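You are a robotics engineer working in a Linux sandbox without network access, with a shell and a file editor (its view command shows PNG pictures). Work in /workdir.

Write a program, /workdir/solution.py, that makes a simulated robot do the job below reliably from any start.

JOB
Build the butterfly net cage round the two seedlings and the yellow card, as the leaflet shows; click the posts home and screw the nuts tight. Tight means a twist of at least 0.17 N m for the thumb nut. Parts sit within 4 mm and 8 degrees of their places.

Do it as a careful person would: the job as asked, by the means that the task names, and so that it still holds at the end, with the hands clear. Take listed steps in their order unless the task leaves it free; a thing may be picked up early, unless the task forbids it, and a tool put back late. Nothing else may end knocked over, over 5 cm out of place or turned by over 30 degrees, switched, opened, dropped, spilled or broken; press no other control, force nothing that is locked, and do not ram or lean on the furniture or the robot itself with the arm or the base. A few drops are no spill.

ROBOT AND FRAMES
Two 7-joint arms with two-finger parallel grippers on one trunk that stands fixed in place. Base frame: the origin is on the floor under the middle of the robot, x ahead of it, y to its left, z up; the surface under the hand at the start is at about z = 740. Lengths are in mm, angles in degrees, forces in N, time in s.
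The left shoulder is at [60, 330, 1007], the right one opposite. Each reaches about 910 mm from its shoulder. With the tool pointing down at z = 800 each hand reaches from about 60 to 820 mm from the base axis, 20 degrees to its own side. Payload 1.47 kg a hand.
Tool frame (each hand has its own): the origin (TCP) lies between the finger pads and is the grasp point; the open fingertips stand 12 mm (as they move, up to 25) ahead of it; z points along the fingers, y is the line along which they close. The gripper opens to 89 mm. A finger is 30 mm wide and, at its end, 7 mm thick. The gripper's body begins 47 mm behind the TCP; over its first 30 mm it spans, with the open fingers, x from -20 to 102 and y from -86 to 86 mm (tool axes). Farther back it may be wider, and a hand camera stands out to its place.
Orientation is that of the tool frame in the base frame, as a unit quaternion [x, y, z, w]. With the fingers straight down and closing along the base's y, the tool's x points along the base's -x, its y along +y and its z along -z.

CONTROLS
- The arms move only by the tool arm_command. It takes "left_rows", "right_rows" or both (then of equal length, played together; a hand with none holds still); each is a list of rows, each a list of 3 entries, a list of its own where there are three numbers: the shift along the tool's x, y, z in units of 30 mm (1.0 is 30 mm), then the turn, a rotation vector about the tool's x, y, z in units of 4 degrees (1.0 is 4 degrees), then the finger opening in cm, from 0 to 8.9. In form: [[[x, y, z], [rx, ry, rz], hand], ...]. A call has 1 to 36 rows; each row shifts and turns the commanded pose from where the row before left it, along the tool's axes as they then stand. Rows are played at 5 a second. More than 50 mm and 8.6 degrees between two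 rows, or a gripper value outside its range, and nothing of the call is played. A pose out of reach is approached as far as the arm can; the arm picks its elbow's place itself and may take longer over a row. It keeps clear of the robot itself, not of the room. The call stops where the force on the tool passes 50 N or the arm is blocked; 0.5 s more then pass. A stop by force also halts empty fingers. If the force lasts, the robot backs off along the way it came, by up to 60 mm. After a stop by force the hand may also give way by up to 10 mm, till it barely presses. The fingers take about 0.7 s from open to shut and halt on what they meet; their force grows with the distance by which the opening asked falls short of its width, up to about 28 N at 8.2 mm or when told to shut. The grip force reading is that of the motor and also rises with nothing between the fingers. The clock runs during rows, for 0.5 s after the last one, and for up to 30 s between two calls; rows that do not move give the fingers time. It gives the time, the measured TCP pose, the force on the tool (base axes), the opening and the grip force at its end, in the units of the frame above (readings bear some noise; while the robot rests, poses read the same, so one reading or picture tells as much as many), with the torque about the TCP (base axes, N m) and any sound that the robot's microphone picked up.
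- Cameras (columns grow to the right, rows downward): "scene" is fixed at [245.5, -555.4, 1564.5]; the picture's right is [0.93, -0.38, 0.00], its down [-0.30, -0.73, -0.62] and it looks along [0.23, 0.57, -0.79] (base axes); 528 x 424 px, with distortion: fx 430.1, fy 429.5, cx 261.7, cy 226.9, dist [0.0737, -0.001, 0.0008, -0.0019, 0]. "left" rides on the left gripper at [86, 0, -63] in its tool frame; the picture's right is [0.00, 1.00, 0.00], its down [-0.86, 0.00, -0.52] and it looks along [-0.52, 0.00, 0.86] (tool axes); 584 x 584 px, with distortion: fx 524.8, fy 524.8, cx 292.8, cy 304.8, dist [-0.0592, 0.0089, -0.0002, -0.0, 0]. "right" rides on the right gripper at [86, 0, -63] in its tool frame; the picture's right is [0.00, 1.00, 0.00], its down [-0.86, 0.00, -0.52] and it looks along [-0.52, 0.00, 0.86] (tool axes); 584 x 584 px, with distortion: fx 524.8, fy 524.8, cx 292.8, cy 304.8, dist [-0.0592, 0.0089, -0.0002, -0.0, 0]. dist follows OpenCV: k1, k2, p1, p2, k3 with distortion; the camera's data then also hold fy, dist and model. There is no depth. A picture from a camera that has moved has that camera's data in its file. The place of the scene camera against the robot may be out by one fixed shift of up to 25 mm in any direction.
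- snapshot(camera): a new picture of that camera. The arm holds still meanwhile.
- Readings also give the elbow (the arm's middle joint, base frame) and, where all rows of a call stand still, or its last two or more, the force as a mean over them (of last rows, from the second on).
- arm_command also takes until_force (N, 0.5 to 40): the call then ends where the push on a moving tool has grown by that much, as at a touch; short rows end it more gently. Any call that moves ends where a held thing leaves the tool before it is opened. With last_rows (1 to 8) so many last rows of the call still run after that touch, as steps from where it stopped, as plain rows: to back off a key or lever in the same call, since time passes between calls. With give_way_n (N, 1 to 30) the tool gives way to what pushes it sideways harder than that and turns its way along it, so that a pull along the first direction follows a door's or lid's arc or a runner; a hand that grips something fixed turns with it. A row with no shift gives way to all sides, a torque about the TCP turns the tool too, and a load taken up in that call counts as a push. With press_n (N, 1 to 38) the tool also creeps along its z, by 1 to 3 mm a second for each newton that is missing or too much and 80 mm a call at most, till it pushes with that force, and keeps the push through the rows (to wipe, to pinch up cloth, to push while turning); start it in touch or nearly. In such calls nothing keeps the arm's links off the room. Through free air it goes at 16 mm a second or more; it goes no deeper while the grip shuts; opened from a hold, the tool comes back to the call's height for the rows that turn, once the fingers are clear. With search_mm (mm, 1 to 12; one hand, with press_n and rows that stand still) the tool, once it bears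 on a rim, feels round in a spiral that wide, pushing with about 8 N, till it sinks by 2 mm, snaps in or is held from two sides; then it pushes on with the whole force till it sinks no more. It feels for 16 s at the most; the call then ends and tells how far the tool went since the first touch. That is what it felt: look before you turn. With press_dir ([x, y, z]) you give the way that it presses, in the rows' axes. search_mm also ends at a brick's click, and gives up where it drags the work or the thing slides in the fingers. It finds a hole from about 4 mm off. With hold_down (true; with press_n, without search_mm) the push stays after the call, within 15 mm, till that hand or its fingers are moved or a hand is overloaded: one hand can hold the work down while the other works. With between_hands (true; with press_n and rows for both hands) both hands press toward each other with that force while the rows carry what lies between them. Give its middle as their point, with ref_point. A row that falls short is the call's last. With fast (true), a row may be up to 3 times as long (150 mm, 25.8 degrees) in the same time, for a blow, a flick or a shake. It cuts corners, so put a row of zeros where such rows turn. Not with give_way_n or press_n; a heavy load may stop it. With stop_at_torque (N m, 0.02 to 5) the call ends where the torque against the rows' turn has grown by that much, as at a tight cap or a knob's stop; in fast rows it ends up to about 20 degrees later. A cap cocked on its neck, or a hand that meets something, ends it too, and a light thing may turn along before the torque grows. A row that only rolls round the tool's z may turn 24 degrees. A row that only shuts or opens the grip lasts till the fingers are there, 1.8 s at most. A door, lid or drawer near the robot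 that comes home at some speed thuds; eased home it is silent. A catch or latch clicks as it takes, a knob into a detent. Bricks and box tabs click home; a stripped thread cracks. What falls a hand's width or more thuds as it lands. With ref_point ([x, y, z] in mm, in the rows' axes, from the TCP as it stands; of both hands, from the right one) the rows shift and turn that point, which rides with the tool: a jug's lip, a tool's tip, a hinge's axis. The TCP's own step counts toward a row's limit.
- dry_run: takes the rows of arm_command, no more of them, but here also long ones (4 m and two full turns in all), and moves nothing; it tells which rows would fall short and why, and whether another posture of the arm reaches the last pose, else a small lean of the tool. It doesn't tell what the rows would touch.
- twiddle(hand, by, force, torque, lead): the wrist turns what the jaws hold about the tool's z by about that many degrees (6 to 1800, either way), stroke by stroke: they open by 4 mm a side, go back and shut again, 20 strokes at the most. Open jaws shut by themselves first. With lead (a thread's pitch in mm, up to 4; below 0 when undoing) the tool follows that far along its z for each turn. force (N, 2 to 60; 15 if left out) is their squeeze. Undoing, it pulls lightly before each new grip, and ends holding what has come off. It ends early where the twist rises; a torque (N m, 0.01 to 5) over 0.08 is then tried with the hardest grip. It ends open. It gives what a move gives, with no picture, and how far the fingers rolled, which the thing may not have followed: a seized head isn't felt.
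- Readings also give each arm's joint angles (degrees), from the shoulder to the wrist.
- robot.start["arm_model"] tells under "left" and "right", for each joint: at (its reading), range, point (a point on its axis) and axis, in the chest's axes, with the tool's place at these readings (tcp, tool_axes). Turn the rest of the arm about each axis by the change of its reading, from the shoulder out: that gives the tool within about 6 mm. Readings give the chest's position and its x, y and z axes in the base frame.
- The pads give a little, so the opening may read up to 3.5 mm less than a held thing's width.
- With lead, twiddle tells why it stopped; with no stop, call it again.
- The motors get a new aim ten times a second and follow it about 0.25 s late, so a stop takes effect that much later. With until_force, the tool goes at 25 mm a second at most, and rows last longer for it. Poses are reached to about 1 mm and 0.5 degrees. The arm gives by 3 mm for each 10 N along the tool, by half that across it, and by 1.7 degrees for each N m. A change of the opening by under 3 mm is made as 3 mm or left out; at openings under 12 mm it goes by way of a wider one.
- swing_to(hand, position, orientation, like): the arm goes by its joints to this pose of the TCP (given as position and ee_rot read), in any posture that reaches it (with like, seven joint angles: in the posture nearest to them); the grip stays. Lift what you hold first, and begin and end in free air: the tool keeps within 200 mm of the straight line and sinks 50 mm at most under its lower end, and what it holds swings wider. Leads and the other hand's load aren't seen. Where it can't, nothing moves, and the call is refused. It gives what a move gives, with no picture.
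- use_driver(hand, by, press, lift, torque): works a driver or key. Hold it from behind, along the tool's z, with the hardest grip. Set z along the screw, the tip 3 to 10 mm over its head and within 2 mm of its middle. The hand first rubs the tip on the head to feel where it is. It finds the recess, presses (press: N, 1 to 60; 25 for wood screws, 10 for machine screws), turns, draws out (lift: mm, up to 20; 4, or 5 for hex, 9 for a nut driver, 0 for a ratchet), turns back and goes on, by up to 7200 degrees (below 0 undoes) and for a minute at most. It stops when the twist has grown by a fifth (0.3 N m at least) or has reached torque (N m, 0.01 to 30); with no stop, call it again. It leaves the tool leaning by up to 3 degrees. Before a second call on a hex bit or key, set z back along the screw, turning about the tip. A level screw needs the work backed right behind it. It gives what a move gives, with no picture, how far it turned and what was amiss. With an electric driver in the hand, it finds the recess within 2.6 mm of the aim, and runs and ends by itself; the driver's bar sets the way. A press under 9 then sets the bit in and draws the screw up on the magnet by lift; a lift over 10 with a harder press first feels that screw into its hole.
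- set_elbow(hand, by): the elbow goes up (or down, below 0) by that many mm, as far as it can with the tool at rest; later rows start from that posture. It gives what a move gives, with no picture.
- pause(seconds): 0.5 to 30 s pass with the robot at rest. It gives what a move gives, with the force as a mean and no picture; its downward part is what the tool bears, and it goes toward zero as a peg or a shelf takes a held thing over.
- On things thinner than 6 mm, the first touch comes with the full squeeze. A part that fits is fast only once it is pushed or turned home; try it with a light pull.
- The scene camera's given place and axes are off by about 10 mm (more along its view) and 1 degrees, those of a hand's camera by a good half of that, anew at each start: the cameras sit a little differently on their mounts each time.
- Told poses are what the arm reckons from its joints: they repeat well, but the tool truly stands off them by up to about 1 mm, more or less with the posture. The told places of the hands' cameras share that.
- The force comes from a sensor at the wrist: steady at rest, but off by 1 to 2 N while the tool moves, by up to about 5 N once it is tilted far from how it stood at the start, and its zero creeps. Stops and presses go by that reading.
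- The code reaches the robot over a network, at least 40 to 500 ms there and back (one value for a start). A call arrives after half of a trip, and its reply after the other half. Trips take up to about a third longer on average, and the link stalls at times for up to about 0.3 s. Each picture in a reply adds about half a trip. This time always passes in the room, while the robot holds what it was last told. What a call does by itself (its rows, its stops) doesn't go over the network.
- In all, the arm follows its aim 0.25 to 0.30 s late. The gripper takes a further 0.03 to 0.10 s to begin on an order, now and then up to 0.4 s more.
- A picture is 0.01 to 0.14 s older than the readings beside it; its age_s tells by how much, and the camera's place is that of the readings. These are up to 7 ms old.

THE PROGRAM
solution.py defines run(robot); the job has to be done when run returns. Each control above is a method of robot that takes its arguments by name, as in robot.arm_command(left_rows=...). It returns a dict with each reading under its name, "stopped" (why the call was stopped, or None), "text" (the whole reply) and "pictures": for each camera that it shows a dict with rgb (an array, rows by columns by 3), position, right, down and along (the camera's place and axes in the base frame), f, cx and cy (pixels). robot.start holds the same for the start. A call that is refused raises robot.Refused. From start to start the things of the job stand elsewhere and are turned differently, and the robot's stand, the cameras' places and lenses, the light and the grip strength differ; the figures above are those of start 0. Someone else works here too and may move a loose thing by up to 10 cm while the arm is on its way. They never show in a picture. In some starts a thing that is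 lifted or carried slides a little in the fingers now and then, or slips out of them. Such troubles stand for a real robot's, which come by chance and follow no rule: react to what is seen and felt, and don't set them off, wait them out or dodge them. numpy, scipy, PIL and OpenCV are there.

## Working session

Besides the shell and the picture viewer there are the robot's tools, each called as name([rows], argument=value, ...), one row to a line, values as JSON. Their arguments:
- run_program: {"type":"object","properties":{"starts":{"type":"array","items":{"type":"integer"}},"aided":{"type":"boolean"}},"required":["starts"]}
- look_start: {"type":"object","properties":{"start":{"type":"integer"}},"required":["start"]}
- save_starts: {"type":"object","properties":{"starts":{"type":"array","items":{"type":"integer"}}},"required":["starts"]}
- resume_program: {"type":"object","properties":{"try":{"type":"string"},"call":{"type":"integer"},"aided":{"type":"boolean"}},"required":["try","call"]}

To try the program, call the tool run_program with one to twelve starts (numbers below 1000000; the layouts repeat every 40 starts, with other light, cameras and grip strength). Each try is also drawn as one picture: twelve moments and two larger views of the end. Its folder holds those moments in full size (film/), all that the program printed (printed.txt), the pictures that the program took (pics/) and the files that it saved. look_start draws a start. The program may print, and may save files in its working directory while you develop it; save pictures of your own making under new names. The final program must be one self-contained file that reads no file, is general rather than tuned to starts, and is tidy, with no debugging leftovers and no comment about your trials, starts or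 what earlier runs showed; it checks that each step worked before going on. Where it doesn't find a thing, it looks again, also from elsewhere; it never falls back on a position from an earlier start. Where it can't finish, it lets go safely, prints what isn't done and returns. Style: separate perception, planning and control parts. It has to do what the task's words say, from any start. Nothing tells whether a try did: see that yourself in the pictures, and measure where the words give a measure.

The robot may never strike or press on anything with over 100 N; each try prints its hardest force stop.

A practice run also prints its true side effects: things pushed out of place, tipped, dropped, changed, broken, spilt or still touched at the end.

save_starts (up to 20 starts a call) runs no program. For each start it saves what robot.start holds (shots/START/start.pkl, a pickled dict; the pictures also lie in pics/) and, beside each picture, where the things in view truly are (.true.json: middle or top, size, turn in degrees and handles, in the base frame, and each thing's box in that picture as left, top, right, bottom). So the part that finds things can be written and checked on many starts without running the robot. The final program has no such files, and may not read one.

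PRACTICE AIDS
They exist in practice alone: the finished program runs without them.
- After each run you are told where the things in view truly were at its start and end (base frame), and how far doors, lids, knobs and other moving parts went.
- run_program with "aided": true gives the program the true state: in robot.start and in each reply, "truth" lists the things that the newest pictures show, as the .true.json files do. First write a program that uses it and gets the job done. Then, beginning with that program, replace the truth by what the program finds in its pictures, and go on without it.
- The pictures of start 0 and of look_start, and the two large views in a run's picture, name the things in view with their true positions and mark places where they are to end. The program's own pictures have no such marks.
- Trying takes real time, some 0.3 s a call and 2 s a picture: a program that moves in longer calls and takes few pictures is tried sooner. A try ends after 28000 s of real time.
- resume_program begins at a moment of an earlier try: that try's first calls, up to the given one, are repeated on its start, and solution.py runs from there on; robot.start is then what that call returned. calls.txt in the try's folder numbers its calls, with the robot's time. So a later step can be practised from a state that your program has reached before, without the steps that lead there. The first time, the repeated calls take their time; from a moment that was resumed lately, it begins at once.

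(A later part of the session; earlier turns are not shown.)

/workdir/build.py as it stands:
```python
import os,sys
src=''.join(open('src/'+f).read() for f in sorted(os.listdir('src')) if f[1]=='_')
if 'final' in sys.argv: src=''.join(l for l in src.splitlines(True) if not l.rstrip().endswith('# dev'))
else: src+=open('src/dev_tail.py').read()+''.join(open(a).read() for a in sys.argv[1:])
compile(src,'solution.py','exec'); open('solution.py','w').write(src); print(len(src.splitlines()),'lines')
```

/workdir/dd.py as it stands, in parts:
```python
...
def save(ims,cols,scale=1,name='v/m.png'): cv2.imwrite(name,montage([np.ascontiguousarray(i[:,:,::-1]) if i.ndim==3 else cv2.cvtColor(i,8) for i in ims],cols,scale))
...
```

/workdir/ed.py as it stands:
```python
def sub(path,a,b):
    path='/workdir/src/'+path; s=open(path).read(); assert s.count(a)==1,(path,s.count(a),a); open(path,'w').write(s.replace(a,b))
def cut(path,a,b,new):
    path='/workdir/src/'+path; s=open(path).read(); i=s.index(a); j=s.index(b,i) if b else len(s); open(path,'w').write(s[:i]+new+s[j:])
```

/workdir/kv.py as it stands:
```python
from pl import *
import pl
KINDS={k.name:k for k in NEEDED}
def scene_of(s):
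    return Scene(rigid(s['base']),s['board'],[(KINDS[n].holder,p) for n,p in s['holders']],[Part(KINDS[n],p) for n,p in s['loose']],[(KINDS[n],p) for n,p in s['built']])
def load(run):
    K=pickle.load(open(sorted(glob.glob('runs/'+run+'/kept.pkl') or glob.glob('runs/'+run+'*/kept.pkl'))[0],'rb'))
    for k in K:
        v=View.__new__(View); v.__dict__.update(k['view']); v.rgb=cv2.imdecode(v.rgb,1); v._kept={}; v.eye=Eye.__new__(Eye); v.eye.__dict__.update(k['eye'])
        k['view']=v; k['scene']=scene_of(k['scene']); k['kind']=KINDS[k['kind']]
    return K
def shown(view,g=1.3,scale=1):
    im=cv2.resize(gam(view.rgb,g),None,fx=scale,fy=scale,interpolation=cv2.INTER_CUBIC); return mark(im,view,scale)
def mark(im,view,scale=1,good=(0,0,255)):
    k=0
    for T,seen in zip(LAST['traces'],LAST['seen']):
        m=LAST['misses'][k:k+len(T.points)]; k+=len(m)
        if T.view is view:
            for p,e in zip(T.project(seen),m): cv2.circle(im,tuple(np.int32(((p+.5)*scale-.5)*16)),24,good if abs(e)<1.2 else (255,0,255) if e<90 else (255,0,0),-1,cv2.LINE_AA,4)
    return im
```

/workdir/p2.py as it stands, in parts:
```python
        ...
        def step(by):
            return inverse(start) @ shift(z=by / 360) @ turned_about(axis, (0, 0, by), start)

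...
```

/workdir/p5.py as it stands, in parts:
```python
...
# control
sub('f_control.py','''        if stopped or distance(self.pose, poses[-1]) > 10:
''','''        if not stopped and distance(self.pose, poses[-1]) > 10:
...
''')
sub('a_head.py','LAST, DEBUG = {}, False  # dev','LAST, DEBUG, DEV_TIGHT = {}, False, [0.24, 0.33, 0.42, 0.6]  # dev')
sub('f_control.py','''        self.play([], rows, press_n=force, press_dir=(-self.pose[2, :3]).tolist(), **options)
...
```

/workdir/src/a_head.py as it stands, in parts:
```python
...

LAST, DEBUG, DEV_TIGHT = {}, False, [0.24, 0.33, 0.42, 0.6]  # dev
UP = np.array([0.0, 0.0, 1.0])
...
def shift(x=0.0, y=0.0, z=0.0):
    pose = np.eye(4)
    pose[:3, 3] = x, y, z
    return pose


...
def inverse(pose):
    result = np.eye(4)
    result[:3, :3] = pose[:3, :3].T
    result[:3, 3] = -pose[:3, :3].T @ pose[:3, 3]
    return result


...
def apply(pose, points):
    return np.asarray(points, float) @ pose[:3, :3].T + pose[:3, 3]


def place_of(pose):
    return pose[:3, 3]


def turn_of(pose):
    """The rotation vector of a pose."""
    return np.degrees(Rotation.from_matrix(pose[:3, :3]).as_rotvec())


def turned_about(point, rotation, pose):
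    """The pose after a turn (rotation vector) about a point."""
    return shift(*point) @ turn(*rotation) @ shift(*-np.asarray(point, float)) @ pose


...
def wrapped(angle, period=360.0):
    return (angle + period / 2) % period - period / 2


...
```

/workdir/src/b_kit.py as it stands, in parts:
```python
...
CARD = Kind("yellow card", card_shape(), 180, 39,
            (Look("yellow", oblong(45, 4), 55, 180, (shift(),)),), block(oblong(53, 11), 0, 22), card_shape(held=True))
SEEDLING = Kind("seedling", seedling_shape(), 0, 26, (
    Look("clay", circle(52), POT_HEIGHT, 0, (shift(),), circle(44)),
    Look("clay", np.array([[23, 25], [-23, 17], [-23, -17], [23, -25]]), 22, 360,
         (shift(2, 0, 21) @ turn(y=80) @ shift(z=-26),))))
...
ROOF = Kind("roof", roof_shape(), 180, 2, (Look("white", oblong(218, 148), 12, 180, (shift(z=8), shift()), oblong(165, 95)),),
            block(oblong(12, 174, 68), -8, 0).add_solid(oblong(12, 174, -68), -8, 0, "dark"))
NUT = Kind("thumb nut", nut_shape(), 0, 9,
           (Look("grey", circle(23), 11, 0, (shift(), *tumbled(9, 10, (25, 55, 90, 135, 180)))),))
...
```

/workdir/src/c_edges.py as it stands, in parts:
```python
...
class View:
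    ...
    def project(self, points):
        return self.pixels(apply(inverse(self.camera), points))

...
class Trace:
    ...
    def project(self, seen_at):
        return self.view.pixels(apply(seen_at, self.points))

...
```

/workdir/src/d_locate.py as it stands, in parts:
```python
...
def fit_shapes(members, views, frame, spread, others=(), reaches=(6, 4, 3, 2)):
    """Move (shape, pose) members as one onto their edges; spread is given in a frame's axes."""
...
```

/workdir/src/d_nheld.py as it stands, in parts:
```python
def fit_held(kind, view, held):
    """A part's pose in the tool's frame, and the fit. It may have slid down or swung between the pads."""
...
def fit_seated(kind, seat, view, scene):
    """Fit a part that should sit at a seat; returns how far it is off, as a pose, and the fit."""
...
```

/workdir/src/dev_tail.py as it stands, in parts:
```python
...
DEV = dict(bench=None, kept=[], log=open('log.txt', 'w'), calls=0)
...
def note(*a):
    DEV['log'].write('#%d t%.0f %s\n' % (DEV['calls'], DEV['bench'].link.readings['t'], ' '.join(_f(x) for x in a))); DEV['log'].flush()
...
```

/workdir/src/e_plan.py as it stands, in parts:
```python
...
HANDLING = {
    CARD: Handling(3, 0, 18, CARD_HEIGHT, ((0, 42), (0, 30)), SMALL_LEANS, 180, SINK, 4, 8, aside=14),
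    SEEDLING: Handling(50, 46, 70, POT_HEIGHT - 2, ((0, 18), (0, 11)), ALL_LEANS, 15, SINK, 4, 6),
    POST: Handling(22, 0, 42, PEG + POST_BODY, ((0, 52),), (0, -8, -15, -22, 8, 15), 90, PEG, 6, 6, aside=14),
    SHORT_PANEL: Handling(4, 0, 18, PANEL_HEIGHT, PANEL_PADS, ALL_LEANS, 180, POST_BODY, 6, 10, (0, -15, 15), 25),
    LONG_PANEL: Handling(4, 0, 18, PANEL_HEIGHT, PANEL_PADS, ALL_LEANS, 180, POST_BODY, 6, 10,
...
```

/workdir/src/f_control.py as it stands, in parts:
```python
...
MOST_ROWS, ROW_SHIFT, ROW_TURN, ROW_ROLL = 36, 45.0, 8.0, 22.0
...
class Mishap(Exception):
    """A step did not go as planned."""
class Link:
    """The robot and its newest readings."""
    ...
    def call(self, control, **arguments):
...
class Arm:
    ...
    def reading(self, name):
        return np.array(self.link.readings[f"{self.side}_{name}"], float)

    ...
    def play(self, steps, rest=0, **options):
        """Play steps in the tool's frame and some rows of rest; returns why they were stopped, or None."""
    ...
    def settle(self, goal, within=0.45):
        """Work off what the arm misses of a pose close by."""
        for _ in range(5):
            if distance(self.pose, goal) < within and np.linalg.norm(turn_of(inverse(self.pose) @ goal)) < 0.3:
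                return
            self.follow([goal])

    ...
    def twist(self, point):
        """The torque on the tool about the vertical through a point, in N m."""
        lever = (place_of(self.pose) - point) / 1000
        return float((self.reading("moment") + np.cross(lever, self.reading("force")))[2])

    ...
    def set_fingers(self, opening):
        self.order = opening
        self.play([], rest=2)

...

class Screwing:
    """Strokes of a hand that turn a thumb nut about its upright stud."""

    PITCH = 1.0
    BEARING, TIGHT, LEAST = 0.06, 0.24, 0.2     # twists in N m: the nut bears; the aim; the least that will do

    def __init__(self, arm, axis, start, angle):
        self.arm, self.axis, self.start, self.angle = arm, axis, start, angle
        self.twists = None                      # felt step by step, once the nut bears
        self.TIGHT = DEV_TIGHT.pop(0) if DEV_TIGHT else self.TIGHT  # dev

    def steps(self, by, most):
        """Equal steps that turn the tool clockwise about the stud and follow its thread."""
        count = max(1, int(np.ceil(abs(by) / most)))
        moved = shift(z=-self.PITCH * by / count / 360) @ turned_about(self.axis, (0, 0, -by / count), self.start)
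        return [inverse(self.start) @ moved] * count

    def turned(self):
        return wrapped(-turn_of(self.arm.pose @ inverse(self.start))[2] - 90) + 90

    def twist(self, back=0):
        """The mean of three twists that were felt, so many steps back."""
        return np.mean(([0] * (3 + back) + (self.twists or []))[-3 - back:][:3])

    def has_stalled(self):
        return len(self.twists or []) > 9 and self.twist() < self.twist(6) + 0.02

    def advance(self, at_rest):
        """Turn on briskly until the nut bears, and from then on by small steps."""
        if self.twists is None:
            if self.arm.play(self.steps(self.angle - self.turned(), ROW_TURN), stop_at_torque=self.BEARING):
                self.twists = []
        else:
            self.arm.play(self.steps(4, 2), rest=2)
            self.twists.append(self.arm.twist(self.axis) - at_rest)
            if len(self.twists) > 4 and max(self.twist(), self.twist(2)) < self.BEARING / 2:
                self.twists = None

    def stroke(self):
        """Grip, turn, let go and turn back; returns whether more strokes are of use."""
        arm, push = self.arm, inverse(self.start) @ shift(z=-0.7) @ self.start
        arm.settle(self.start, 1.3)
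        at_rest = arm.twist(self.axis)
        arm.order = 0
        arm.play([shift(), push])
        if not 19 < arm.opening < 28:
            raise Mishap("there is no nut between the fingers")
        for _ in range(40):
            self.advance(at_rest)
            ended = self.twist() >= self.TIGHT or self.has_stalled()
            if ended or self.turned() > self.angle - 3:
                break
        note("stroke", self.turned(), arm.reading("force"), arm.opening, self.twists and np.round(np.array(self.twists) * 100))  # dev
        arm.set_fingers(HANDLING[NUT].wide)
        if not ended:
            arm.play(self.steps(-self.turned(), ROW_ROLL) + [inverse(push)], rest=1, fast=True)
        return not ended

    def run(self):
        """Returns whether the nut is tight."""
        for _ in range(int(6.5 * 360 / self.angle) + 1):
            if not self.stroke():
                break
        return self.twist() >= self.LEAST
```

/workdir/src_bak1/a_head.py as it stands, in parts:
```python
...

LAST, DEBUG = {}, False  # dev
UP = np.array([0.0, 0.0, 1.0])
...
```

```bash
cd /workdir; grep -n "take\|gripped\|short \|raised\|MISHAP\|dry\|swung\|tighten\|tight " runs/024_start42/log.txt | cut -c1-200 | sed -n 1,200p | grep -v "found"
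```

```text
1:#1 t4 swung [  5.2 -35.7 -15.5 116.8  -9.2  97.8  11.3]
2:#2 t7 swung [-10.2 -31.1 -12.4 114.5  -6.3  95.9  -1.3]
21:#75 t98 take yellow card right 0.40 [ 539.3 -384.5  810.3] 90.17 [ 0. -0.  0.]
23:#88 t117 gripped 2.80 [ 0.   0.2 -0.2] [-0.3 -0.2  0.2] [ -7.  16.   0. 125.   0.  39.  84.]
29:#103 t136 take seedling right -0.20 [489.2 170.5 799.5] -135.00 [ 0. -0.  0.]
31:#116 t156 gripped 48.90 [-0.6  0.3  0.3] [-0.   0.4  0.1] [ 32.  51.  26.  74. -23.  60.  16.]
37:#136 t183 take seedling left -0.20 [435.8 -38.5 799.5] 135.00 [ 0. -0.  0.]
39:#151 t205 gripped 49.60 [ 0.3  0.2 -0.1] [ 0.2  0.  -0.1] [ 22.  26.  23. 115. -15.  42.  10.]
45:#169 t224 take thumb nut left 2.50 [484.7 441.7 766.7] 89.86 [-59.9   0.1   0. ]
47:#188 t258 gripped 23.20 [-0.8  0.3 -0.1] [-0.  0.  0.] [ -57.   44.   24.  106.   31.   75. -145.]
50:#201 t274 take corner post left -0.10 [ 429.8 -189.3  835.3] 91.02 [ 0. -0.  0.]
52:#213 t292 gripped 22.00 [0.4 0.2 0.7] [-0.4 -0.3  0.2] [ 72.  43. -24.  81.  19.  60. -46.]
60:#234 t327 take corner post right 0.20 [ 429.9 -254.6  835.3] -89.77 [ 0. -0.  0.]
62:#253 t351 gripped 22.00 [ 0.1  0.4 -0.2] [-1.   0.4  0. ] [  9.  -5.   2. 147.   1.  38. -80.]
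70:#272 t378 take corner post right 0.20 [ 429.8 -384.1  835.3] 90.91 [ 0. -0.  0.]
72:#283 t392 gripped 22.00 [-0.2  0.5  0. ] [-0.  0.  0.] [  3.  -5. -11. 147.  -2.  38.  83.]
80:#302 t423 take corner post right 0.20 [ 429.9 -319.4  835.3] 178.99 [ 0. -0.  0.]
82:#312 t436 gripped 22.00 [ 0.   0.2 -0.1] [-0.  -0.   0.5] [  9.  -6.  -8. 147.  -1.  38.   3.]
90:#331 t459 take short panel right 1.30 [ 514.5 -254.6  837.4] -90.08 [ 0. -0.  0.]
91:#335 t467 examined short panel [1.00 0.90/54] [ 3.3 -1.2  0. ] [ 0.   0.  -0.2]
92:#341 t477 gripped 3.60 [-0.4  0.3 -0.2] [-0.1 -0.6  0.1] [  2.  10.   7. 128.  -2.  42. -80.]
97:#358 t504 seated short panel [1.00 0.89/55] [ 0.1  0.  -0.1] [-0.   0.3 -0.1]
98:#359 t504 take short panel right 1.20 [ 569.5 -254.8  837.4] -90.07 [ 0. -0.  0.]
99:#363 t513 examined short panel [1.00 0.90/54] [ 3.1 -1.3  0. ] [ 0.   0.  -0.3]
100:#368 t522 gripped 3.60 [-0.2  0.2 -0.2] [ 0.2 -0.1  0. ] [ -1.  19.   9. 116.  -4.  46. -78.]
105:#385 t548 seated short panel [0.68 0.63/33] [-0.1  0.  -0.3] [-0.1 -0.2 -0.2]
106:#386 t548 take long panel right 0.70 [ 624.4 -270.2  837.5] -90.07 [ 8. -0.  0.]
108:#403 t576 gripped 3.60 [ 0.4  0.  -0.2] [-0.1 -0.  -0.6] [ -7.  28.  12. 103.   4.  49. -89.]
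114:#417 t597 take long panel right 0.50 [ 679.4 -271.7  837.4] -90.06 [ 0. -0.  0.]
116:#436 t622 gripped 3.60 [ 0.4  0.2 -0.5] [-0.3 -0.6  0.4] [ -3.  38.  11.  86.  -8.  57. -80.]
123:#460 t661 take roof left 0.00 [628.6 255.1 789.7] 165.01 [ 0. -0.  0.]
125:#464 t666 MISHAP a roof is a little off
127:#469 t672 take roof left 0.00 [634.8 254.4 789.7] 164.75 [ 0. -0.  0.]
129:#482 t688 gripped 24.80 [-0.3  0.1  1.5] [ 0.  -0.2 -0.2] [ 37.  40. -35. 100.  28.  50. -25.]
134:#500 t710 take thumb nut left -0.10 [478.9 323.3 777.7] 180.00 [ 0. -0.  0.]
136:#504 t723 MISHAP a thumb nut is a little off
137:#507 t736 take thumb nut left -0.10 [484.6 323.  777.7] 180.00 [ 0. -0.  0.]
139:#522 t756 gripped 24.40 [-0.3  0.3  0.3] [ 0.1 -0.3 -0.1] [ 50.  18. -47. 137.  25.  33. -17.]
147:#542 t779 tighten left 144 -126.18 [-0.  0.  0.]
160:#612 t929 tight True 0.21
162:#620 t944 take thumb nut right -0.10 [ 404.  -100.   777.7] -126.00 [-0.  0.  0.]
164:#624 t952 MISHAP a thumb nut is a little off
165:#625 t952 take thumb nut right -0.10 [ 408.  -100.8  777.7] -108.00 [-0.  0.  0.]
167:#637 t969 gripped 24.40 [-0.1  0.2 -0.1] [-0.3 -0.3  0.3] [ 25.  11.   8. 140.  -3.  29. -36.]
177:#661 t1004 tighten right 144 -90.96 [-0.  0.  0.]
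190:#738 t1155 tight False 0.14
192:#743 t1160 MISHAP a nut does not get tight
196:#752 t1166 tighten right 144 -91.20 [-0.  0.  0.]
199:#777 t1199 tight True 0.26
201:#783 t1203 take thumb nut right 0.10 [463.5 258.1 777.5] -126.00 [ 6.5 -4.7  0. ]
203:#787 t1212 MISHAP a thumb nut is a little off
204:#788 t1212 take thumb nut right 0.10 [469.4 257.6 777.5] -126.00 [ 6.5 -4.7  0. ]
206:#799 t1226 gripped 23.90 [0.1 0.2 0.4] [ 0.3  0.  -0. ] [ 48.  58.  12.  64. -13.  52.   7.]
214:#822 t1268 tighten right 144 -72.58 [-0.  0.  0.]
228:#921 t1456 tight True 0.24
230:#929 t1469 take thumb nut left -0.10 [428.9 404.2 777.7] -162.00 [ 0. -0.  0.]
232:#933 t1474 MISHAP a thumb nut is a little off
233:#936 t1482 take thumb nut left -0.10 [435.5 404.1 777.7] -162.00 [ 0. -0.  0.]
235:#955 t1504 gripped 23.90 [-0.3  0.3  0.2] [-0.6  0.5  0.4] [  91.  -24. -106.  144.  -42.   36.   37.]
238:#960 t1512 short left [175.3 -66.2 -91.   80.7 -66.5  92.8   0.8] [ 332.   300.1 1123.8] [ 503.6 -109.8  914.6] 24.37 t: 1512.3 left_position: [500.3, -88.3, 925.6] left_ee_rot: [0.791, -0.612, 0.
239:#962 t1514 raised [175.3 -64.6 -92.7  80.8 -64.7  91.5   0.2] [ 328.9  299.8 1129.8] 24.83
240:#962 t1514 MISHAP the left arm did not get there: out of reach
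243:#972 t1534 take thumb nut left -0.10 [435.6 404.3 777.7] -162.00 [-0. -0.  0.]
245:#988 t1553 gripped 23.70 [ 0.2  0.1 -0.1] [-0.3  0.5  0.8] [ 83. -60. -94. 140. -73.  65.  57.]
248:#993 t1561 short left [175.3 -65.4 -91.8  80.8 -65.4  92.2   0.3] [ 330.   300.1 1128.1] [ 503.5 -109.5  914.5] 24.52 t: 1561.3 left_position: [498.5, -88.8, 926.7] left_ee_rot: [0.789, -0.614, 0.
249:#995 t1563 raised [175.3 -64.3 -93.   80.8 -64.1  91.2   0. ] [ 328.   299.  1131.9] 24.47
250:#995 t1563 MISHAP the left arm did not get there: out of reach
253:#1006 t1584 take thumb nut left -0.10 [437.1 404.3 777.7] -162.00 [-0. -0.  0.]
255:#1023 t1604 gripped 23.20 [ 0.2  0.  -0.1] [-0.   0.4  0.2] [ 83. -59. -94. 140. -72.  64.  56.]
258:#1028 t1613 short left [175.1 -63.9 -93.4  80.8 -63.7  90.7  -0.3] [ 328.   300.2 1132.9] [ 503.7 -109.8  914. ] 25.55 t: 1612.7 left_position: [501.0, -88.0, 927.0] left_ee_rot: [0.79, -0.614, 0.
259:#1030 t1614 raised [175.1 -65.  -92.2  80.6 -64.9  91.5   0. ] [ 330.1  300.1 1129.1] 25.30
260:#1030 t1614 MISHAP the left arm did not get there: out of reach
263:#1044 t1638 take thumb nut left -0.10 [436.9 404.1 777.7] -162.00 [-0. -0.  0.]
265:#1062 t1659 gripped 23.20 [-0.2  0.1  0. ] [ 0.2  0.3 -0.3] [ 83. -62. -94. 140. -74.  66.  56.]
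278:#1093 t1706 tighten left 144 -149.08 [-0.  0.  0.]
291:#1175 t1872 tight True 0.29
```

```bash
cd /workdir; for r in 0 42 89; do echo "== $r"; grep -h "stroke.*\] [0-9.]* \[\|tight" runs/024_start$r/log.txt | cut -c1-260; done; tail -30 runs/024_start42/printed.txt; ls runs/024_start42
```

```text
== 0
#555 t881 tighten right 144 -90.05 [-0.  0.  0.]
#610 t1013 stroke 143.29 [ 0.3  0.9 -0.3] 24.00 [ 7.  9. 10.  5.]
#624 t1034 stroke 35.70 [ 1.4  0.4 -0.1] 23.20 [ 7.  9. 10.  5. 17.  5.  9. 10. 14. 21. 21. 22. 31.]
#625 t1035 tight True 0.25
#673 t1101 tighten right 144 -71.94 [-0.  0.  0.]
#728 t1236 stroke 144.06 [0.9 1.6 0.1] 23.20 [ 4.  7. 10.  7. 11.]
#750 t1269 stroke 71.33 [0.  0.9 0.2] 24.40 [ 4.  7. 10.  7. 11.  3.  7. 17.  9. 15. 18. 17. 18. 19. 24. 29. 22. 27. 18. 34. 33. 30. 38.]
#751 t1270 tight True 0.34
#790 t1337 tighten left 144 -162.68 [-0.  0.  0.]
#856 t1486 stroke 142.19 [-0.6  0.3  0.8] 24.80 [3. 5. 6. 7. 9.]
#878 t1518 stroke 59.52 [-0.8  0.1  1.1] 24.80 [ 3.  5.  6.  7.  9.  7. 11.  3.  6. 19.  5. 17. 27. 18. 13. 12. 21. 26. 26. 16.]
#879 t1519 tight True 0.23
#927 t1580 tighten left 144 -145.15 [-0.  0.  0.]
#1005 t1743 stroke 87.21 [-0.7  0.3  1.7] 24.40 [ 9.  7.  1. 17.  0.  4.  3. 28.  4. 22.  9. 18. 12. 11. -2.]
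#1006 t1744 tight False 0.07
#1011 t1749 MISHAP a nut does not get tight
#1020 t1760 tighten left 144 -145.81 [-0.  0.  0.]
#1030 t1774 stroke 21.33 [0.  0.2 1.2] 23.20 [16. 17. 30. 32.]
#1031 t1775 tight True 0.26
== 42
#542 t779 tighten left 144 -126.18 [-0.  0.  0.]
#594 t904 stroke 141.55 [-0.5  0.7  0.6] 24.80 [9. 6.]
#611 t928 stroke 51.76 [-1.2  1.8  3.3] 24.80 [ 9.  6. 12. 14. 19. 12. 27. 20. 22. 21. 21. 27. 22. 23. 17.]
#612 t929 tight True 0.21
#661 t1004 tighten right 144 -90.96 [-0.  0.  0.]
#723 t1134 stroke 142.38 [0.2 0.8 0.1] 24.80 [ 4. -0.  6. -2.  5.]
#737 t1154 stroke 39.76 [-0.4 -0.1  3.1] 24.80 [ 4. -0.  6. -2.  5. 10. 11. 13. 14. 12. 19. 16. 19. 16.  8.]
#738 t1155 tight False 0.14
#743 t1160 MISHAP a nut does not get tight
#752 t1166 tighten right 144 -91.20 [-0.  0.  0.]
#776 t1197 stroke 56.28 [1.  0.9 0. ] 24.80 [19. 23. 14. 25. 26. 35. 13. 37. 25. 37. 48. 29. 24. 26.]
#777 t1199 tight True 0.26
#822 t1268 tighten right 144 -72.58 [-0.  0.  0.]
#884 t1406 stroke 144.39 [ 0.5  1.3 -0.2] 23.20 [4. 4.]
#920 t1455 stroke 118.78 [-1.1  0.9  0. ] 24.80 [ 4.  7.  9. 11. 10. 14. 14. 17. 23. 18. 18. 18. 26. 21. 26. 32. 13. 23. 41. 27. 31. 44. 25. 26. 21.]
#921 t1456 tight True 0.24
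#1093 t1706 tighten left 144 -149.08 [-0.  0.  0.]
#1174 t1871 stroke 99.98 [-3.3 -0.3 -0.1] 23.20 [ 0.  6.  6.  5.  2.  3. -5. 16. 11.  9. 29. 14. 21. 18. 21. 31. 36.]
#1175 t1872 tight True 0.29
== 89
#641 t1036 tighten right 144 -90.18 [-0.  0.  0.]
#700 t1167 stroke 142.29 [-0.6 -0.8  0.2] 24.00 [-0.  2.  6. 11.]
#714 t1187 stroke 35.57 [ 0.3 -0.4  2.9] 23.30 [-0.  2.  6. 11. 10.  3. 21. 13. 15. 26. 19. 24. 32.]
#715 t1188 tight True 0.25
#761 t1254 tighten left 144 -126.63 [-0.  0.  0.]
#824 t1389 stroke 143.20 [-0.1  0.1  0.5] 24.70 [5. 3. 6. 8. 5.]
#841 t1414 stroke 51.88 [-0.1  2.2  0.3] 24.70 [ 5.  3.  6.  8.  5.  9. 12. 10. 11. 14. 18. 21. 23. 28. 24. 18. 14. 13.]
#842 t1415 tight False 0.15
#847 t1419 MISHAP a nut does not get tight
#856 t1428 tighten left 144 -126.98 [-0.  0.  0.]
#877 t1457 stroke 59.91 [-1.1  0.1  0.5] 24.70 [10.  7. -4. 15. 24. 24. 30. 20. 31. 28. 43. 45. 26. 24. 14.]
#878 t1458 tight True 0.21
#924 t1529 tighten right 144 -73.96 [-0.  0.  0.]
#990 t1669 stroke 142.41 [0.8 0.2 0. ] 23.30 [2. 2.]
#1022 t1713 stroke 91.68 [-1.1 -0.1  0.4] 24.00 [ 7.  9. 11. 10. 14. 12. 13. 26. 21. 22. 20. 29. 28. 30. 30. 37. 45. 25. 17. 32.]
#1023 t1714 tight True 0.25
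#1064 t1776 tighten left 144 -128.68 [-0.  0.  0.]
#1135 t1921 stroke 85.29 [1.2 0.1 0.6] 23.30 [ 8.  6.  7. 14. 12. 14. 18. 21. 16. 27. 23. 20. 34.]
#1136 t1922 tight True 0.26
Trying again: a roof is a little off.
Trying again: a thumb nut is a little off.
Trying again: a thumb nut is a little off.
Trying again: a nut does not get tight.
Trying again: a thumb nut is a little off.
Trying again: a thumb nut is a little off.
Trying again: the left arm did not get there: out of reach.
Trying again: the left arm did not get there: out of reach.
Trying again: the left arm did not get there: out of reach.
calls.txt
film
film.png
kept.pkl
log.txt
pics
printed.txt
solution.py
```

```bash
cd /workdir; cat > x_tw.py <<'E'
def run(robot):
    robot.start.setdefault('pictures', {})
    link = Link(robot); link.readings['pictures'] = robot.snapshot(camera='left')['pictures']
    class B: pass
    B.link = link; DEV['bench'] = B
    arm = Arm(link, 'left'); axis = place_of(arm.pose); arm.set_fingers(40)
    start = turned_about(axis, (0, 0, 141), arm.pose)
    s = Screwing(arm, axis, start, 144); arm.play(s.steps(-141, ROW_ROLL), rest=1, fast=True)
    arm.settle(start, 1.3); rest = arm.twist(axis); arm.order = 0; arm.play([shift(), shift(z=0.7)])
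    for k in range(17):
        reply = None
        arm.play(s.steps(8, 2), rest=2); tw = [arm.twist(axis) - rest]
        for j in range(7):
            if j < 4: arm.play([], rest=3)
            else: link.call('pause', seconds=0.5)
            tw.append(arm.twist(axis) - rest)
        print(round(s.turned()), np.round(np.array(tw) * 100).astype(int), round(np.mean(tw), 2), arm.opening, arm.reading('force'), link.readings.get('heard'))
    print(link.readings['text'][:900])
    arm.set_fingers(40)
E
python3 build.py x_tw.py
```

```text
2055 lines
```

resume_program(try="024_start42", call=594, aided=true)

```text
start 42: the program ran to its end; ended at 1077 s after 141 calls; force stops 0; side effects: none; picture: runs/025_start42/film.png
truly, at the start (base frame, mm): yellow pest card middle [539.0, -385.0, 789.0], turned -90.0 degrees; cauliflower seedling middle [489.0, 170.0, 794.0], turned -90.0 degrees; cauliflower seedling middle [436.0, -39.0, 794.0], turned -97.0 degrees; long net panel middle [679.0, -290.0, 799.0], turned -90.0 degrees; long net panel middle [624.0, -290.0, 799.0], turned -90.0 degrees; short net panel middle [569.0, -255.0, 799.0], turned -90.0 degrees; short net panel middle [514.0, -255.0, 799.0], turned -90.0 degrees; net roof middle [629.0, 255.0, 771.0], turned -90.0 degrees; corner post middle [429.0, -190.0, 814.0], turned -90.0 degrees; corner post middle [429.0, -255.0, 814.0], turned -90.0 degrees; corner post middle [429.0, -320.0, 814.0], turned -90.0 degrees; corner post middle [429.0, -385.0, 814.0], turned -90.0 degrees; thumb nut middle [429.0, 404.0, 757.0], turned -87.0 degrees; thumb nut middle [479.0, 323.0, 757.0], turned 12.0 degrees; thumb nut middle [465.0, 260.0, 757.0], turned 131.0 degrees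; thumb nut middle [485.0, 425.0, 752.0], turned -180.0 degrees
truly, at the end (base frame, mm): yellow pest card middle [571.0, -13.0, 794.0], turned -1.0 degrees; cauliflower seedling middle [572.0, 32.0, 799.0], turned -77.0 degrees; cauliflower seedling middle [570.0, -64.0, 799.0], turned -114.0 degrees; long net panel middle [511.0, -15.0, 817.0], turned -91.0 degrees; long net panel middle [630.0, -16.0, 817.0], turned -91.0 degrees; short net panel middle [567.0, -111.0, 817.0], turned 179.0 degrees; short net panel middle [573.0, 79.0, 817.0], turned 179.0 degrees; net roof middle [571.0, -16.0, 881.0], turned -92.0 degrees; corner post middle [633.0, 78.0, 820.0], turned -2.0 degrees; corner post middle [628.0, -112.0, 820.0], turned 178.0 degrees; corner post middle [508.0, -109.0, 820.0], turned -91.0 degrees; corner post middle [513.0, 81.0, 820.0], turned 89.0 degrees; thumb nut middle [435.0, 404.0, 757.0], turned -87.0 degrees; thumb nut middle [633.0, 78.0, 880.0], turned -10.0 degrees; thumb nut middle [471.0, 260.0, 757.0], turned 131.0 degrees; thumb nut middle [408.0, -100.0, 757.0], turned 84.0 degrees
8 [14  6  6  5  6  5  5  4] 0.06 24.4 [0.  0.  2.6] None
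16 [23 16 10  8  8  4 10  3] 0.1 24.4 [-0.1  0.6  3.3] None
24 [22 13 14  8  8  4  5  6] 0.1 24.4 [0.  0.5 3.3] None
32 [19 13 11 11  7  5  7  6] 0.1 24.4 [1.6 2.  3. ] None
40 [32 18  8 12 11  7  8  9] 0.13 24.4 [ 0.1 -0.1  0. ] None
48 [23 17  4 12  7  5  9  6] 0.1 24.8 [ 0.5 -0.2  0.2] None
56 [13  6  6  3  6  4  0  0] 0.05 24.8 [1.2 2.6 0.1] None
64 [11  2  0 -5 -7  0 -4 -6] -0.01 24.8 [-0.4  0.9  0.2] None
72 [  5   0  -7 -11  -7  -6  -8 -10] -0.06 23.7 [-1.   0.4  0.3] None
80 [36 27 22  8 -1  8  4  8] 0.14 23.2 [0.  0.3 0.3] None
88 [27 19 10 10 15 17 14 13] 0.16 23.7 [-0.1 -0.4  0.2] None
96 [30 20 11 15 -1 18 13 13] 0.15 24.4 [-0.2 -0.3  0.4] None
104 [18 20  8 -4 -4 15  9 -6] 0.07 24.8 [-0.2  1.   0.4] None
112 [ 9  7  7  3 -5 -5  6  1] 0.03 24.8 [-0.2  0.5  0.1] None
120 [ -1 -14 -13 -12 -14   1   2   1] -0.06 24.4 [0.3 0.2 0.2] None
128 [17  0 12 -6 -9  2 -6  9] 0.02 23.2 [0.7 1.1 0.6] None
136 [38 23 15 13 11  9 10 11] 0.16 23.9 [-1.1  0.5  0.5] None
t: 1075.6
left_position: [632.9, 76.7, 900.5]
left_ee_rot: [0.751, -0.661, -0.002, -0.003]
left_force: [-1.1, 0.5, 0.5]
left_mean force: [-0.56, 0.3, 0.19]
left_moment: [-0.11, -0.19, 0.12]
left_grip_width: 23.9
left_grip_force: 28.0
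left_joint angles: [40.9, 36.1, -23.4, 80.4, 14.4, 66.6, -66.9]
left_elbow: [233.9, 206.9, 1215.2]
right_position: [331.0, -429.9, 1151.1]
right_ee_rot: [0.985, -0.171, -0.001, 0.003]
right_force: [-0.1, 0.2, -0.1]
right_mean force: [-0.19, 0.09, -0.03]
right_moment: [-0.01, -0.01, 0.0]
right_grip_width: 18.1
right_grip_force: 0.0
right_joint angles: [-6.2, -34.1, -8.5, 116.7, -5.2, 97.2, 5.7]
right_elbow: [-61.1, -325.0, 1279.0]
chest position: [0.1, 0.0, 1006.8]
chest axes: [[1.0, 0.0, 0.0], [0.0, 1.0, 0.0], [0.0, 0.0, 1.0]]
```

```bash
cd /workdir; cat > x_tw.py <<'E'
def run(robot):
    link = Link(robot); link.readings['pictures'] = robot.snapshot(camera='left')['pictures']
    class B: pass
    B.link = link; DEV['bench'] = B
    def yaws():
        T = link.call('snapshot', camera='left')['truth']
        return [(t['name'][:9], t['yaw'], t['centre'][2]) for t in T if ('nut' in t['name'] and t['centre'][2] > 850) or 'roof' in t['name']]
    arm = Arm(link, 'left'); axis = place_of(arm.pose); arm.set_fingers(40); print(yaws())
    start = turned_about(axis, (0, 0, 141), arm.pose)
    s = Screwing(arm, axis, start, 144); arm.play(s.steps(-141, ROW_ROLL), rest=1, fast=True)
    arm.settle(start, 1.3); rest = arm.twist(axis); arm.order = 0; arm.play([shift(), shift(z=0.7)])
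    for k in range(14):
        arm.play(s.steps(10, 2.5), rest=0)
        print(round(s.turned()), round(arm.twist(axis) - rest, 2), arm.opening, yaws())
    arm.set_fingers(40); print(yaws()); arm.play(s.steps(-s.turned(), ROW_ROLL), rest=1, fast=True)
    arm.settle(start, 1.3); arm.order = 0; arm.play([shift(), shift(z=0.7)])
    print(arm.play(s.steps(140, 8), stop_at_torque=0.3), round(s.turned()), arm.twist(axis) - rest, yaws())
    arm.set_fingers(40); arm.play(s.steps(-s.turned() / 2, ROW_ROLL), rest=1, fast=True)
    for tq in (0.25, 0.4):
        r = link.call('twiddle', hand='left', by=180, force=28, torque=tq, lead=1.0)
        print([l for l in r['text'].splitlines() if not l.startswith(('left_', 'right_', 'chest', 'truth'))], yaws())
E
python3 build.py x_tw.py
```

```text
2057 lines
```

resume_program(try="024_start42", call=594, aided=true)

```text
start 42: the program ran to its end; ended at 964 s after 48 calls; force stops 0; side effects: none; picture: runs/026_start42/film.png
truly, at the start (base frame, mm): yellow pest card middle [539.0, -385.0, 789.0], turned -90.0 degrees; cauliflower seedling middle [489.0, 170.0, 794.0], turned -90.0 degrees; cauliflower seedling middle [436.0, -39.0, 794.0], turned -97.0 degrees; long net panel middle [679.0, -290.0, 799.0], turned -90.0 degrees; long net panel middle [624.0, -290.0, 799.0], turned -90.0 degrees; short net panel middle [569.0, -255.0, 799.0], turned -90.0 degrees; short net panel middle [514.0, -255.0, 799.0], turned -90.0 degrees; net roof middle [629.0, 255.0, 771.0], turned -90.0 degrees; corner post middle [429.0, -190.0, 814.0], turned -90.0 degrees; corner post middle [429.0, -255.0, 814.0], turned -90.0 degrees; corner post middle [429.0, -320.0, 814.0], turned -90.0 degrees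; corner post middle [429.0, -385.0, 814.0], turned -90.0 degrees; thumb nut middle [429.0, 404.0, 757.0], turned -87.0 degrees; thumb nut middle [479.0, 323.0, 757.0], turned 12.0 degrees; thumb nut middle [465.0, 260.0, 757.0], turned 131.0 degrees; thumb nut middle [485.0, 425.0, 752.0], turned -180.0 degrees
truly, at the end (base frame, mm): yellow pest card middle [566.0, -10.0, 794.0], turned -4.0 degrees; cauliflower seedling middle [570.0, 34.0, 799.0], turned -80.0 degrees; cauliflower seedling middle [563.0, -61.0, 799.0], turned -117.0 degrees; long net panel middle [507.0, -9.0, 817.0], turned -94.0 degrees; long net panel middle [625.0, -17.0, 818.0], turned -94.0 degrees; short net panel middle [558.0, -108.0, 818.0], turned 176.0 degrees; short net panel middle [574.0, 81.0, 817.0], turned 176.0 degrees; net roof middle [567.0, -14.0, 881.0], turned -95.0 degrees; corner post middle [633.0, 77.0, 820.0], turned -5.0 degrees; corner post middle [618.0, -113.0, 820.0], turned 175.0 degrees; corner post middle [499.0, -103.0, 820.0], turned -94.0 degrees; corner post middle [513.0, 86.0, 820.0], turned 86.0 degrees; thumb nut middle [435.0, 404.0, 757.0], turned -87.0 degrees; thumb nut middle [633.0, 77.0, 880.0], turned -15.0 degrees; thumb nut middle [471.0, 260.0, 757.0], turned 131.0 degrees; thumb nut middle [408.0, -100.0, 757.0], turned 84.0 degrees
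[('net roof', -91.0, 881.0), ('thumb nut', 41.0, 880.0)]
10 0.17 24.4 [('net roof', -91.0, 881.0), ('thumb nut', 31.0, 880.0)]
19 0.22 24.4 [('net roof', -91.0, 881.0), ('thumb nut', 21.0, 880.0)]
29 0.26 24.4 [('net roof', -91.0, 881.0), ('thumb nut', 12.0, 880.0)]
39 0.35 24.4 [('net roof', -91.0, 881.0), ('thumb nut', 2.0, 880.0)]
49 0.29 24.8 [('net roof', -91.0, 881.0), ('thumb nut', 0.0, 880.0)]
60 0.2 24.8 [('net roof', -91.0, 881.0), ('thumb nut', 0.0, 880.0)]
70 0.03 23.9 [('net roof', -91.0, 881.0), ('thumb nut', 0.0, 880.0)]
79 0.45 23.2 [('net roof', -91.0, 881.0), ('thumb nut', -2.0, 880.0)]
89 0.24 23.7 [('net roof', -92.0, 881.0), ('thumb nut', -11.0, 880.0)]
100 0.36 24.4 [('net roof', -92.0, 881.0), ('thumb nut', -11.0, 880.0)]
109 0.19 24.8 [('net roof', -92.0, 881.0), ('thumb nut', -11.0, 880.0)]
120 0.13 24.4 [('net roof', -92.0, 881.0), ('thumb nut', -12.0, 880.0)]
130 -0.08 23.7 [('net roof', -92.0, 881.0), ('thumb nut', -12.0, 880.0)]
139 0.41 23.9 [('net roof', -92.0, 881.0), ('thumb nut', -12.0, 880.0)]
[('net roof', -92.0, 881.0), ('thumb nut', -12.0, 880.0)]
stopped in row 2 (left hand): the torque grew by the amount asked; the commanded pose is now the measured one 0 -0.049890000000000066 [('net roof', -92.0, 881.0), ('thumb nut', -13.0, 880.0)]
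['t: 952.2', 'fingers rolled: 0.0', 'strokes: 2', 'stopped: the twist at the wrist rose to the torque asked for'] [('net roof', -95.0, 881.0), ('thumb nut', -14.0, 880.0)]
['t: 963.9', 'fingers rolled: 1.0', 'strokes: 2', 'stopped: the twist at the wrist rose to the torque asked for'] [('net roof', -95.0, 881.0), ('thumb nut', -15.0, 880.0)]
```

```bash
cd /workdir; python3 - <<'E'
from ed import *
sub('a_head.py','LAST, DEBUG, DEV_TIGHT = {}, False, [0.24, 0.33, 0.42, 0.6]  # dev','LAST, DEBUG = {}, False  # dev')
cut('f_control.py','class Screwing:',None,'''class Screwing:
    """Strokes of a hand that turn a thumb nut about its upright stud.

    The pads creep under load, so the twist is read right after each step. Three readings count.
    """

    PITCH, STEP = 1.0, 6.0
    BEARING, TIGHT, LEAST = 0.06, 0.22, 0.185   # twists in N m: the nut bears; the aim; the least that will do

    def __init__(self, arm, axis, start, angle):
        self.arm, self.axis, self.start, self.angle = arm, axis, start, angle
        self.bears, self.twists = False, []

    def steps(self, by, most):
        """Equal steps that turn the tool clockwise about the stud and follow its thread."""
        count = max(1, int(np.ceil(abs(by) / most)))
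        moved = shift(z=-self.PITCH * by / count / 360) @ turned_about(self.axis, (0, 0, -by / count), self.start)
        return [inverse(self.start) @ moved] * count

    def turned(self):
        return wrapped(-turn_of(self.arm.pose @ inverse(self.start))[2] - 90) + 90

    def twist(self):
        return sorted([0, 0, 0, *self.twists])[-3]

    def has_ended(self):
        """Whether the nut is tight, or has borne for so long that the fingers or the cage must be slipping."""
        return self.twist() >= self.TIGHT or np.sum(np.maximum.accumulate([0, *self.twists]) > 2 * self.BEARING) > 11

    def advance(self, at_rest):
        """Turn on briskly until the nut bears, and from then on by small steps."""
        if self.bears:
            self.arm.play(self.steps(self.STEP, self.STEP / 2))
            self.twists.append(self.arm.twist(self.axis) - at_rest)
            if len(self.twists) > 2 and max(self.twists[-5:]) < self.BEARING / 2:
                self.bears, self.twists = False, []
        else:
            self.bears = bool(self.arm.play(self.steps(self.angle - self.turned(), ROW_TURN), stop_at_torque=self.BEARING))

    def stroke(self):
        """Grip, turn, let go and turn back."""
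        arm, push = self.arm, inverse(self.start) @ shift(z=-0.7) @ self.start
        arm.settle(self.start, 1.3)
        at_rest = arm.twist(self.axis)
        arm.order = 0
        arm.play([shift(), push])
        if not 19 < arm.opening < 28:
            raise Mishap("there is no nut between the fingers")
        for _ in range(40):
            self.advance(at_rest)
            if self.has_ended() or self.turned() > self.angle - self.STEP:
                break
        note("stroke", self.turned(), arm.reading("force"), arm.opening, np.round(np.array(self.twists) * 100))  # dev
        arm.set_fingers(HANDLING[NUT].wide)
        if not self.has_ended():
            arm.play(self.steps(-self.turned(), ROW_ROLL) + [inverse(push)], rest=1, fast=True)

    def run(self):
        """Returns whether the nut is tight."""
        for _ in range(int(6.5 * 360 / self.angle) + 1):
            if not self.has_ended():
                self.stroke()
        return self.twist() >= self.LEAST
''')
E
grep -n "seated\|held" runs/024_start89/log.txt | cut -c1-150 | head -12; python3 - <<'E'
from kv import *
K=load('024_start89'); ims=[]
for k in K:
    v=k['view']
    if k['tag']=='seated' and k['kind'] is CARD:
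        off,f=fit_seated(CARD,[s for kk,s in k['scene'].built if kk is CARD][0],v,k['scene']); print(f.share,place_of(off)); 
        c=np.int32(v.project(apply(k['scene'].base,[0,0,40]))); ims.append(cv2.resize(shown(v,scale=2)[2*c[1]-260:2*c[1]+260,2*c[0]-260:2*c[0]+260],(584,584)))
    if k['tag']=='hover' and k['kind'] in (SEEDLING,ROOF):
        h,f=fit_held(k['kind'],v,k['held']); print(k['kind'].name,f.share,place_of(inverse(k['held'])@h),turn_of(inverse(k['held'])@h))
        fit_shapes([(k['kind'].shape,v.tool@h)],[v],v.tool,[.1]*6,reaches=(2,)); ims.append(shown(v))
save(ims,3,.9,'v.png')
E
```

```text
24:#92 t130 held [1.00 0.87/27] [0.2 0.  0.7] [-0.1  0.1 -0. ] 2.90
28:#105 t146 seated yellow card [0.08 0.08/4] [ 0.1 -0.4  0.1] [-0.1  0.   0.6]
30:#109 t150 seated yellow card [0.30 0.08/13] [ 0.  -0.3 -0. ] [0.5 0.  0.1]
35:#201 t334 held [0.83 0.72/27] [-0.2  0.   0.4] [ 0. -0. -0.] 48.70
39:#214 t349 seated seedling [0.57 0.42/15] [0.4 0.1 0.1] [-0.1  0.3 -0. ]
43:#235 t384 held [0.17 0.12/6] [-0.9  0.  -0.5] [-0.   0.8  0. ] 48.70
51:#249 t397 seated seedling [0.61 0.52/21] [ 0.4 -0.8  1. ] [0.7 0.3 0. ]
55:#271 t436 held [0.75 0.55/20] [0.  0.  0.7] [ 0.  -0.8  0. ] 24.70
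60:#295 t489 held [0.89 0.45/22] [ 0.3 -0.  -0.4] [-0.   0.1  0. ] 23.30
65:#328 t540 held [1.00 0.87/22] [ 0.   1.2 -0.2] [0.8 0.  0. ] 22.10
71:#342 t562 seated corner post [1.00 0.88/37] [ 0.1  0.4 -0.7] [ 0.6 -0.1 -0.2]
75:#363 t593 held [0.87 0.70/20] [0.2 1.5 0. ] [ 1.1 -0.1  0. ] 22.10
0.08089803282689904 [ 0.11 -0.38  0.08]
0.3024255589393722 [ 0.   -0.34 -0.01]
seedling 0.8328926657597499 [-0.18  0.02  0.43] [ 0.02 -0.   -0.  ]
seedling 0.1678670973475455 [-0.85  0.02 -0.54] [-0.   0.8  0. ]
roof 0.7674643340444615 [ 0.08  0.5  -0.05] [-0.1  -0.1  -3.84]
```

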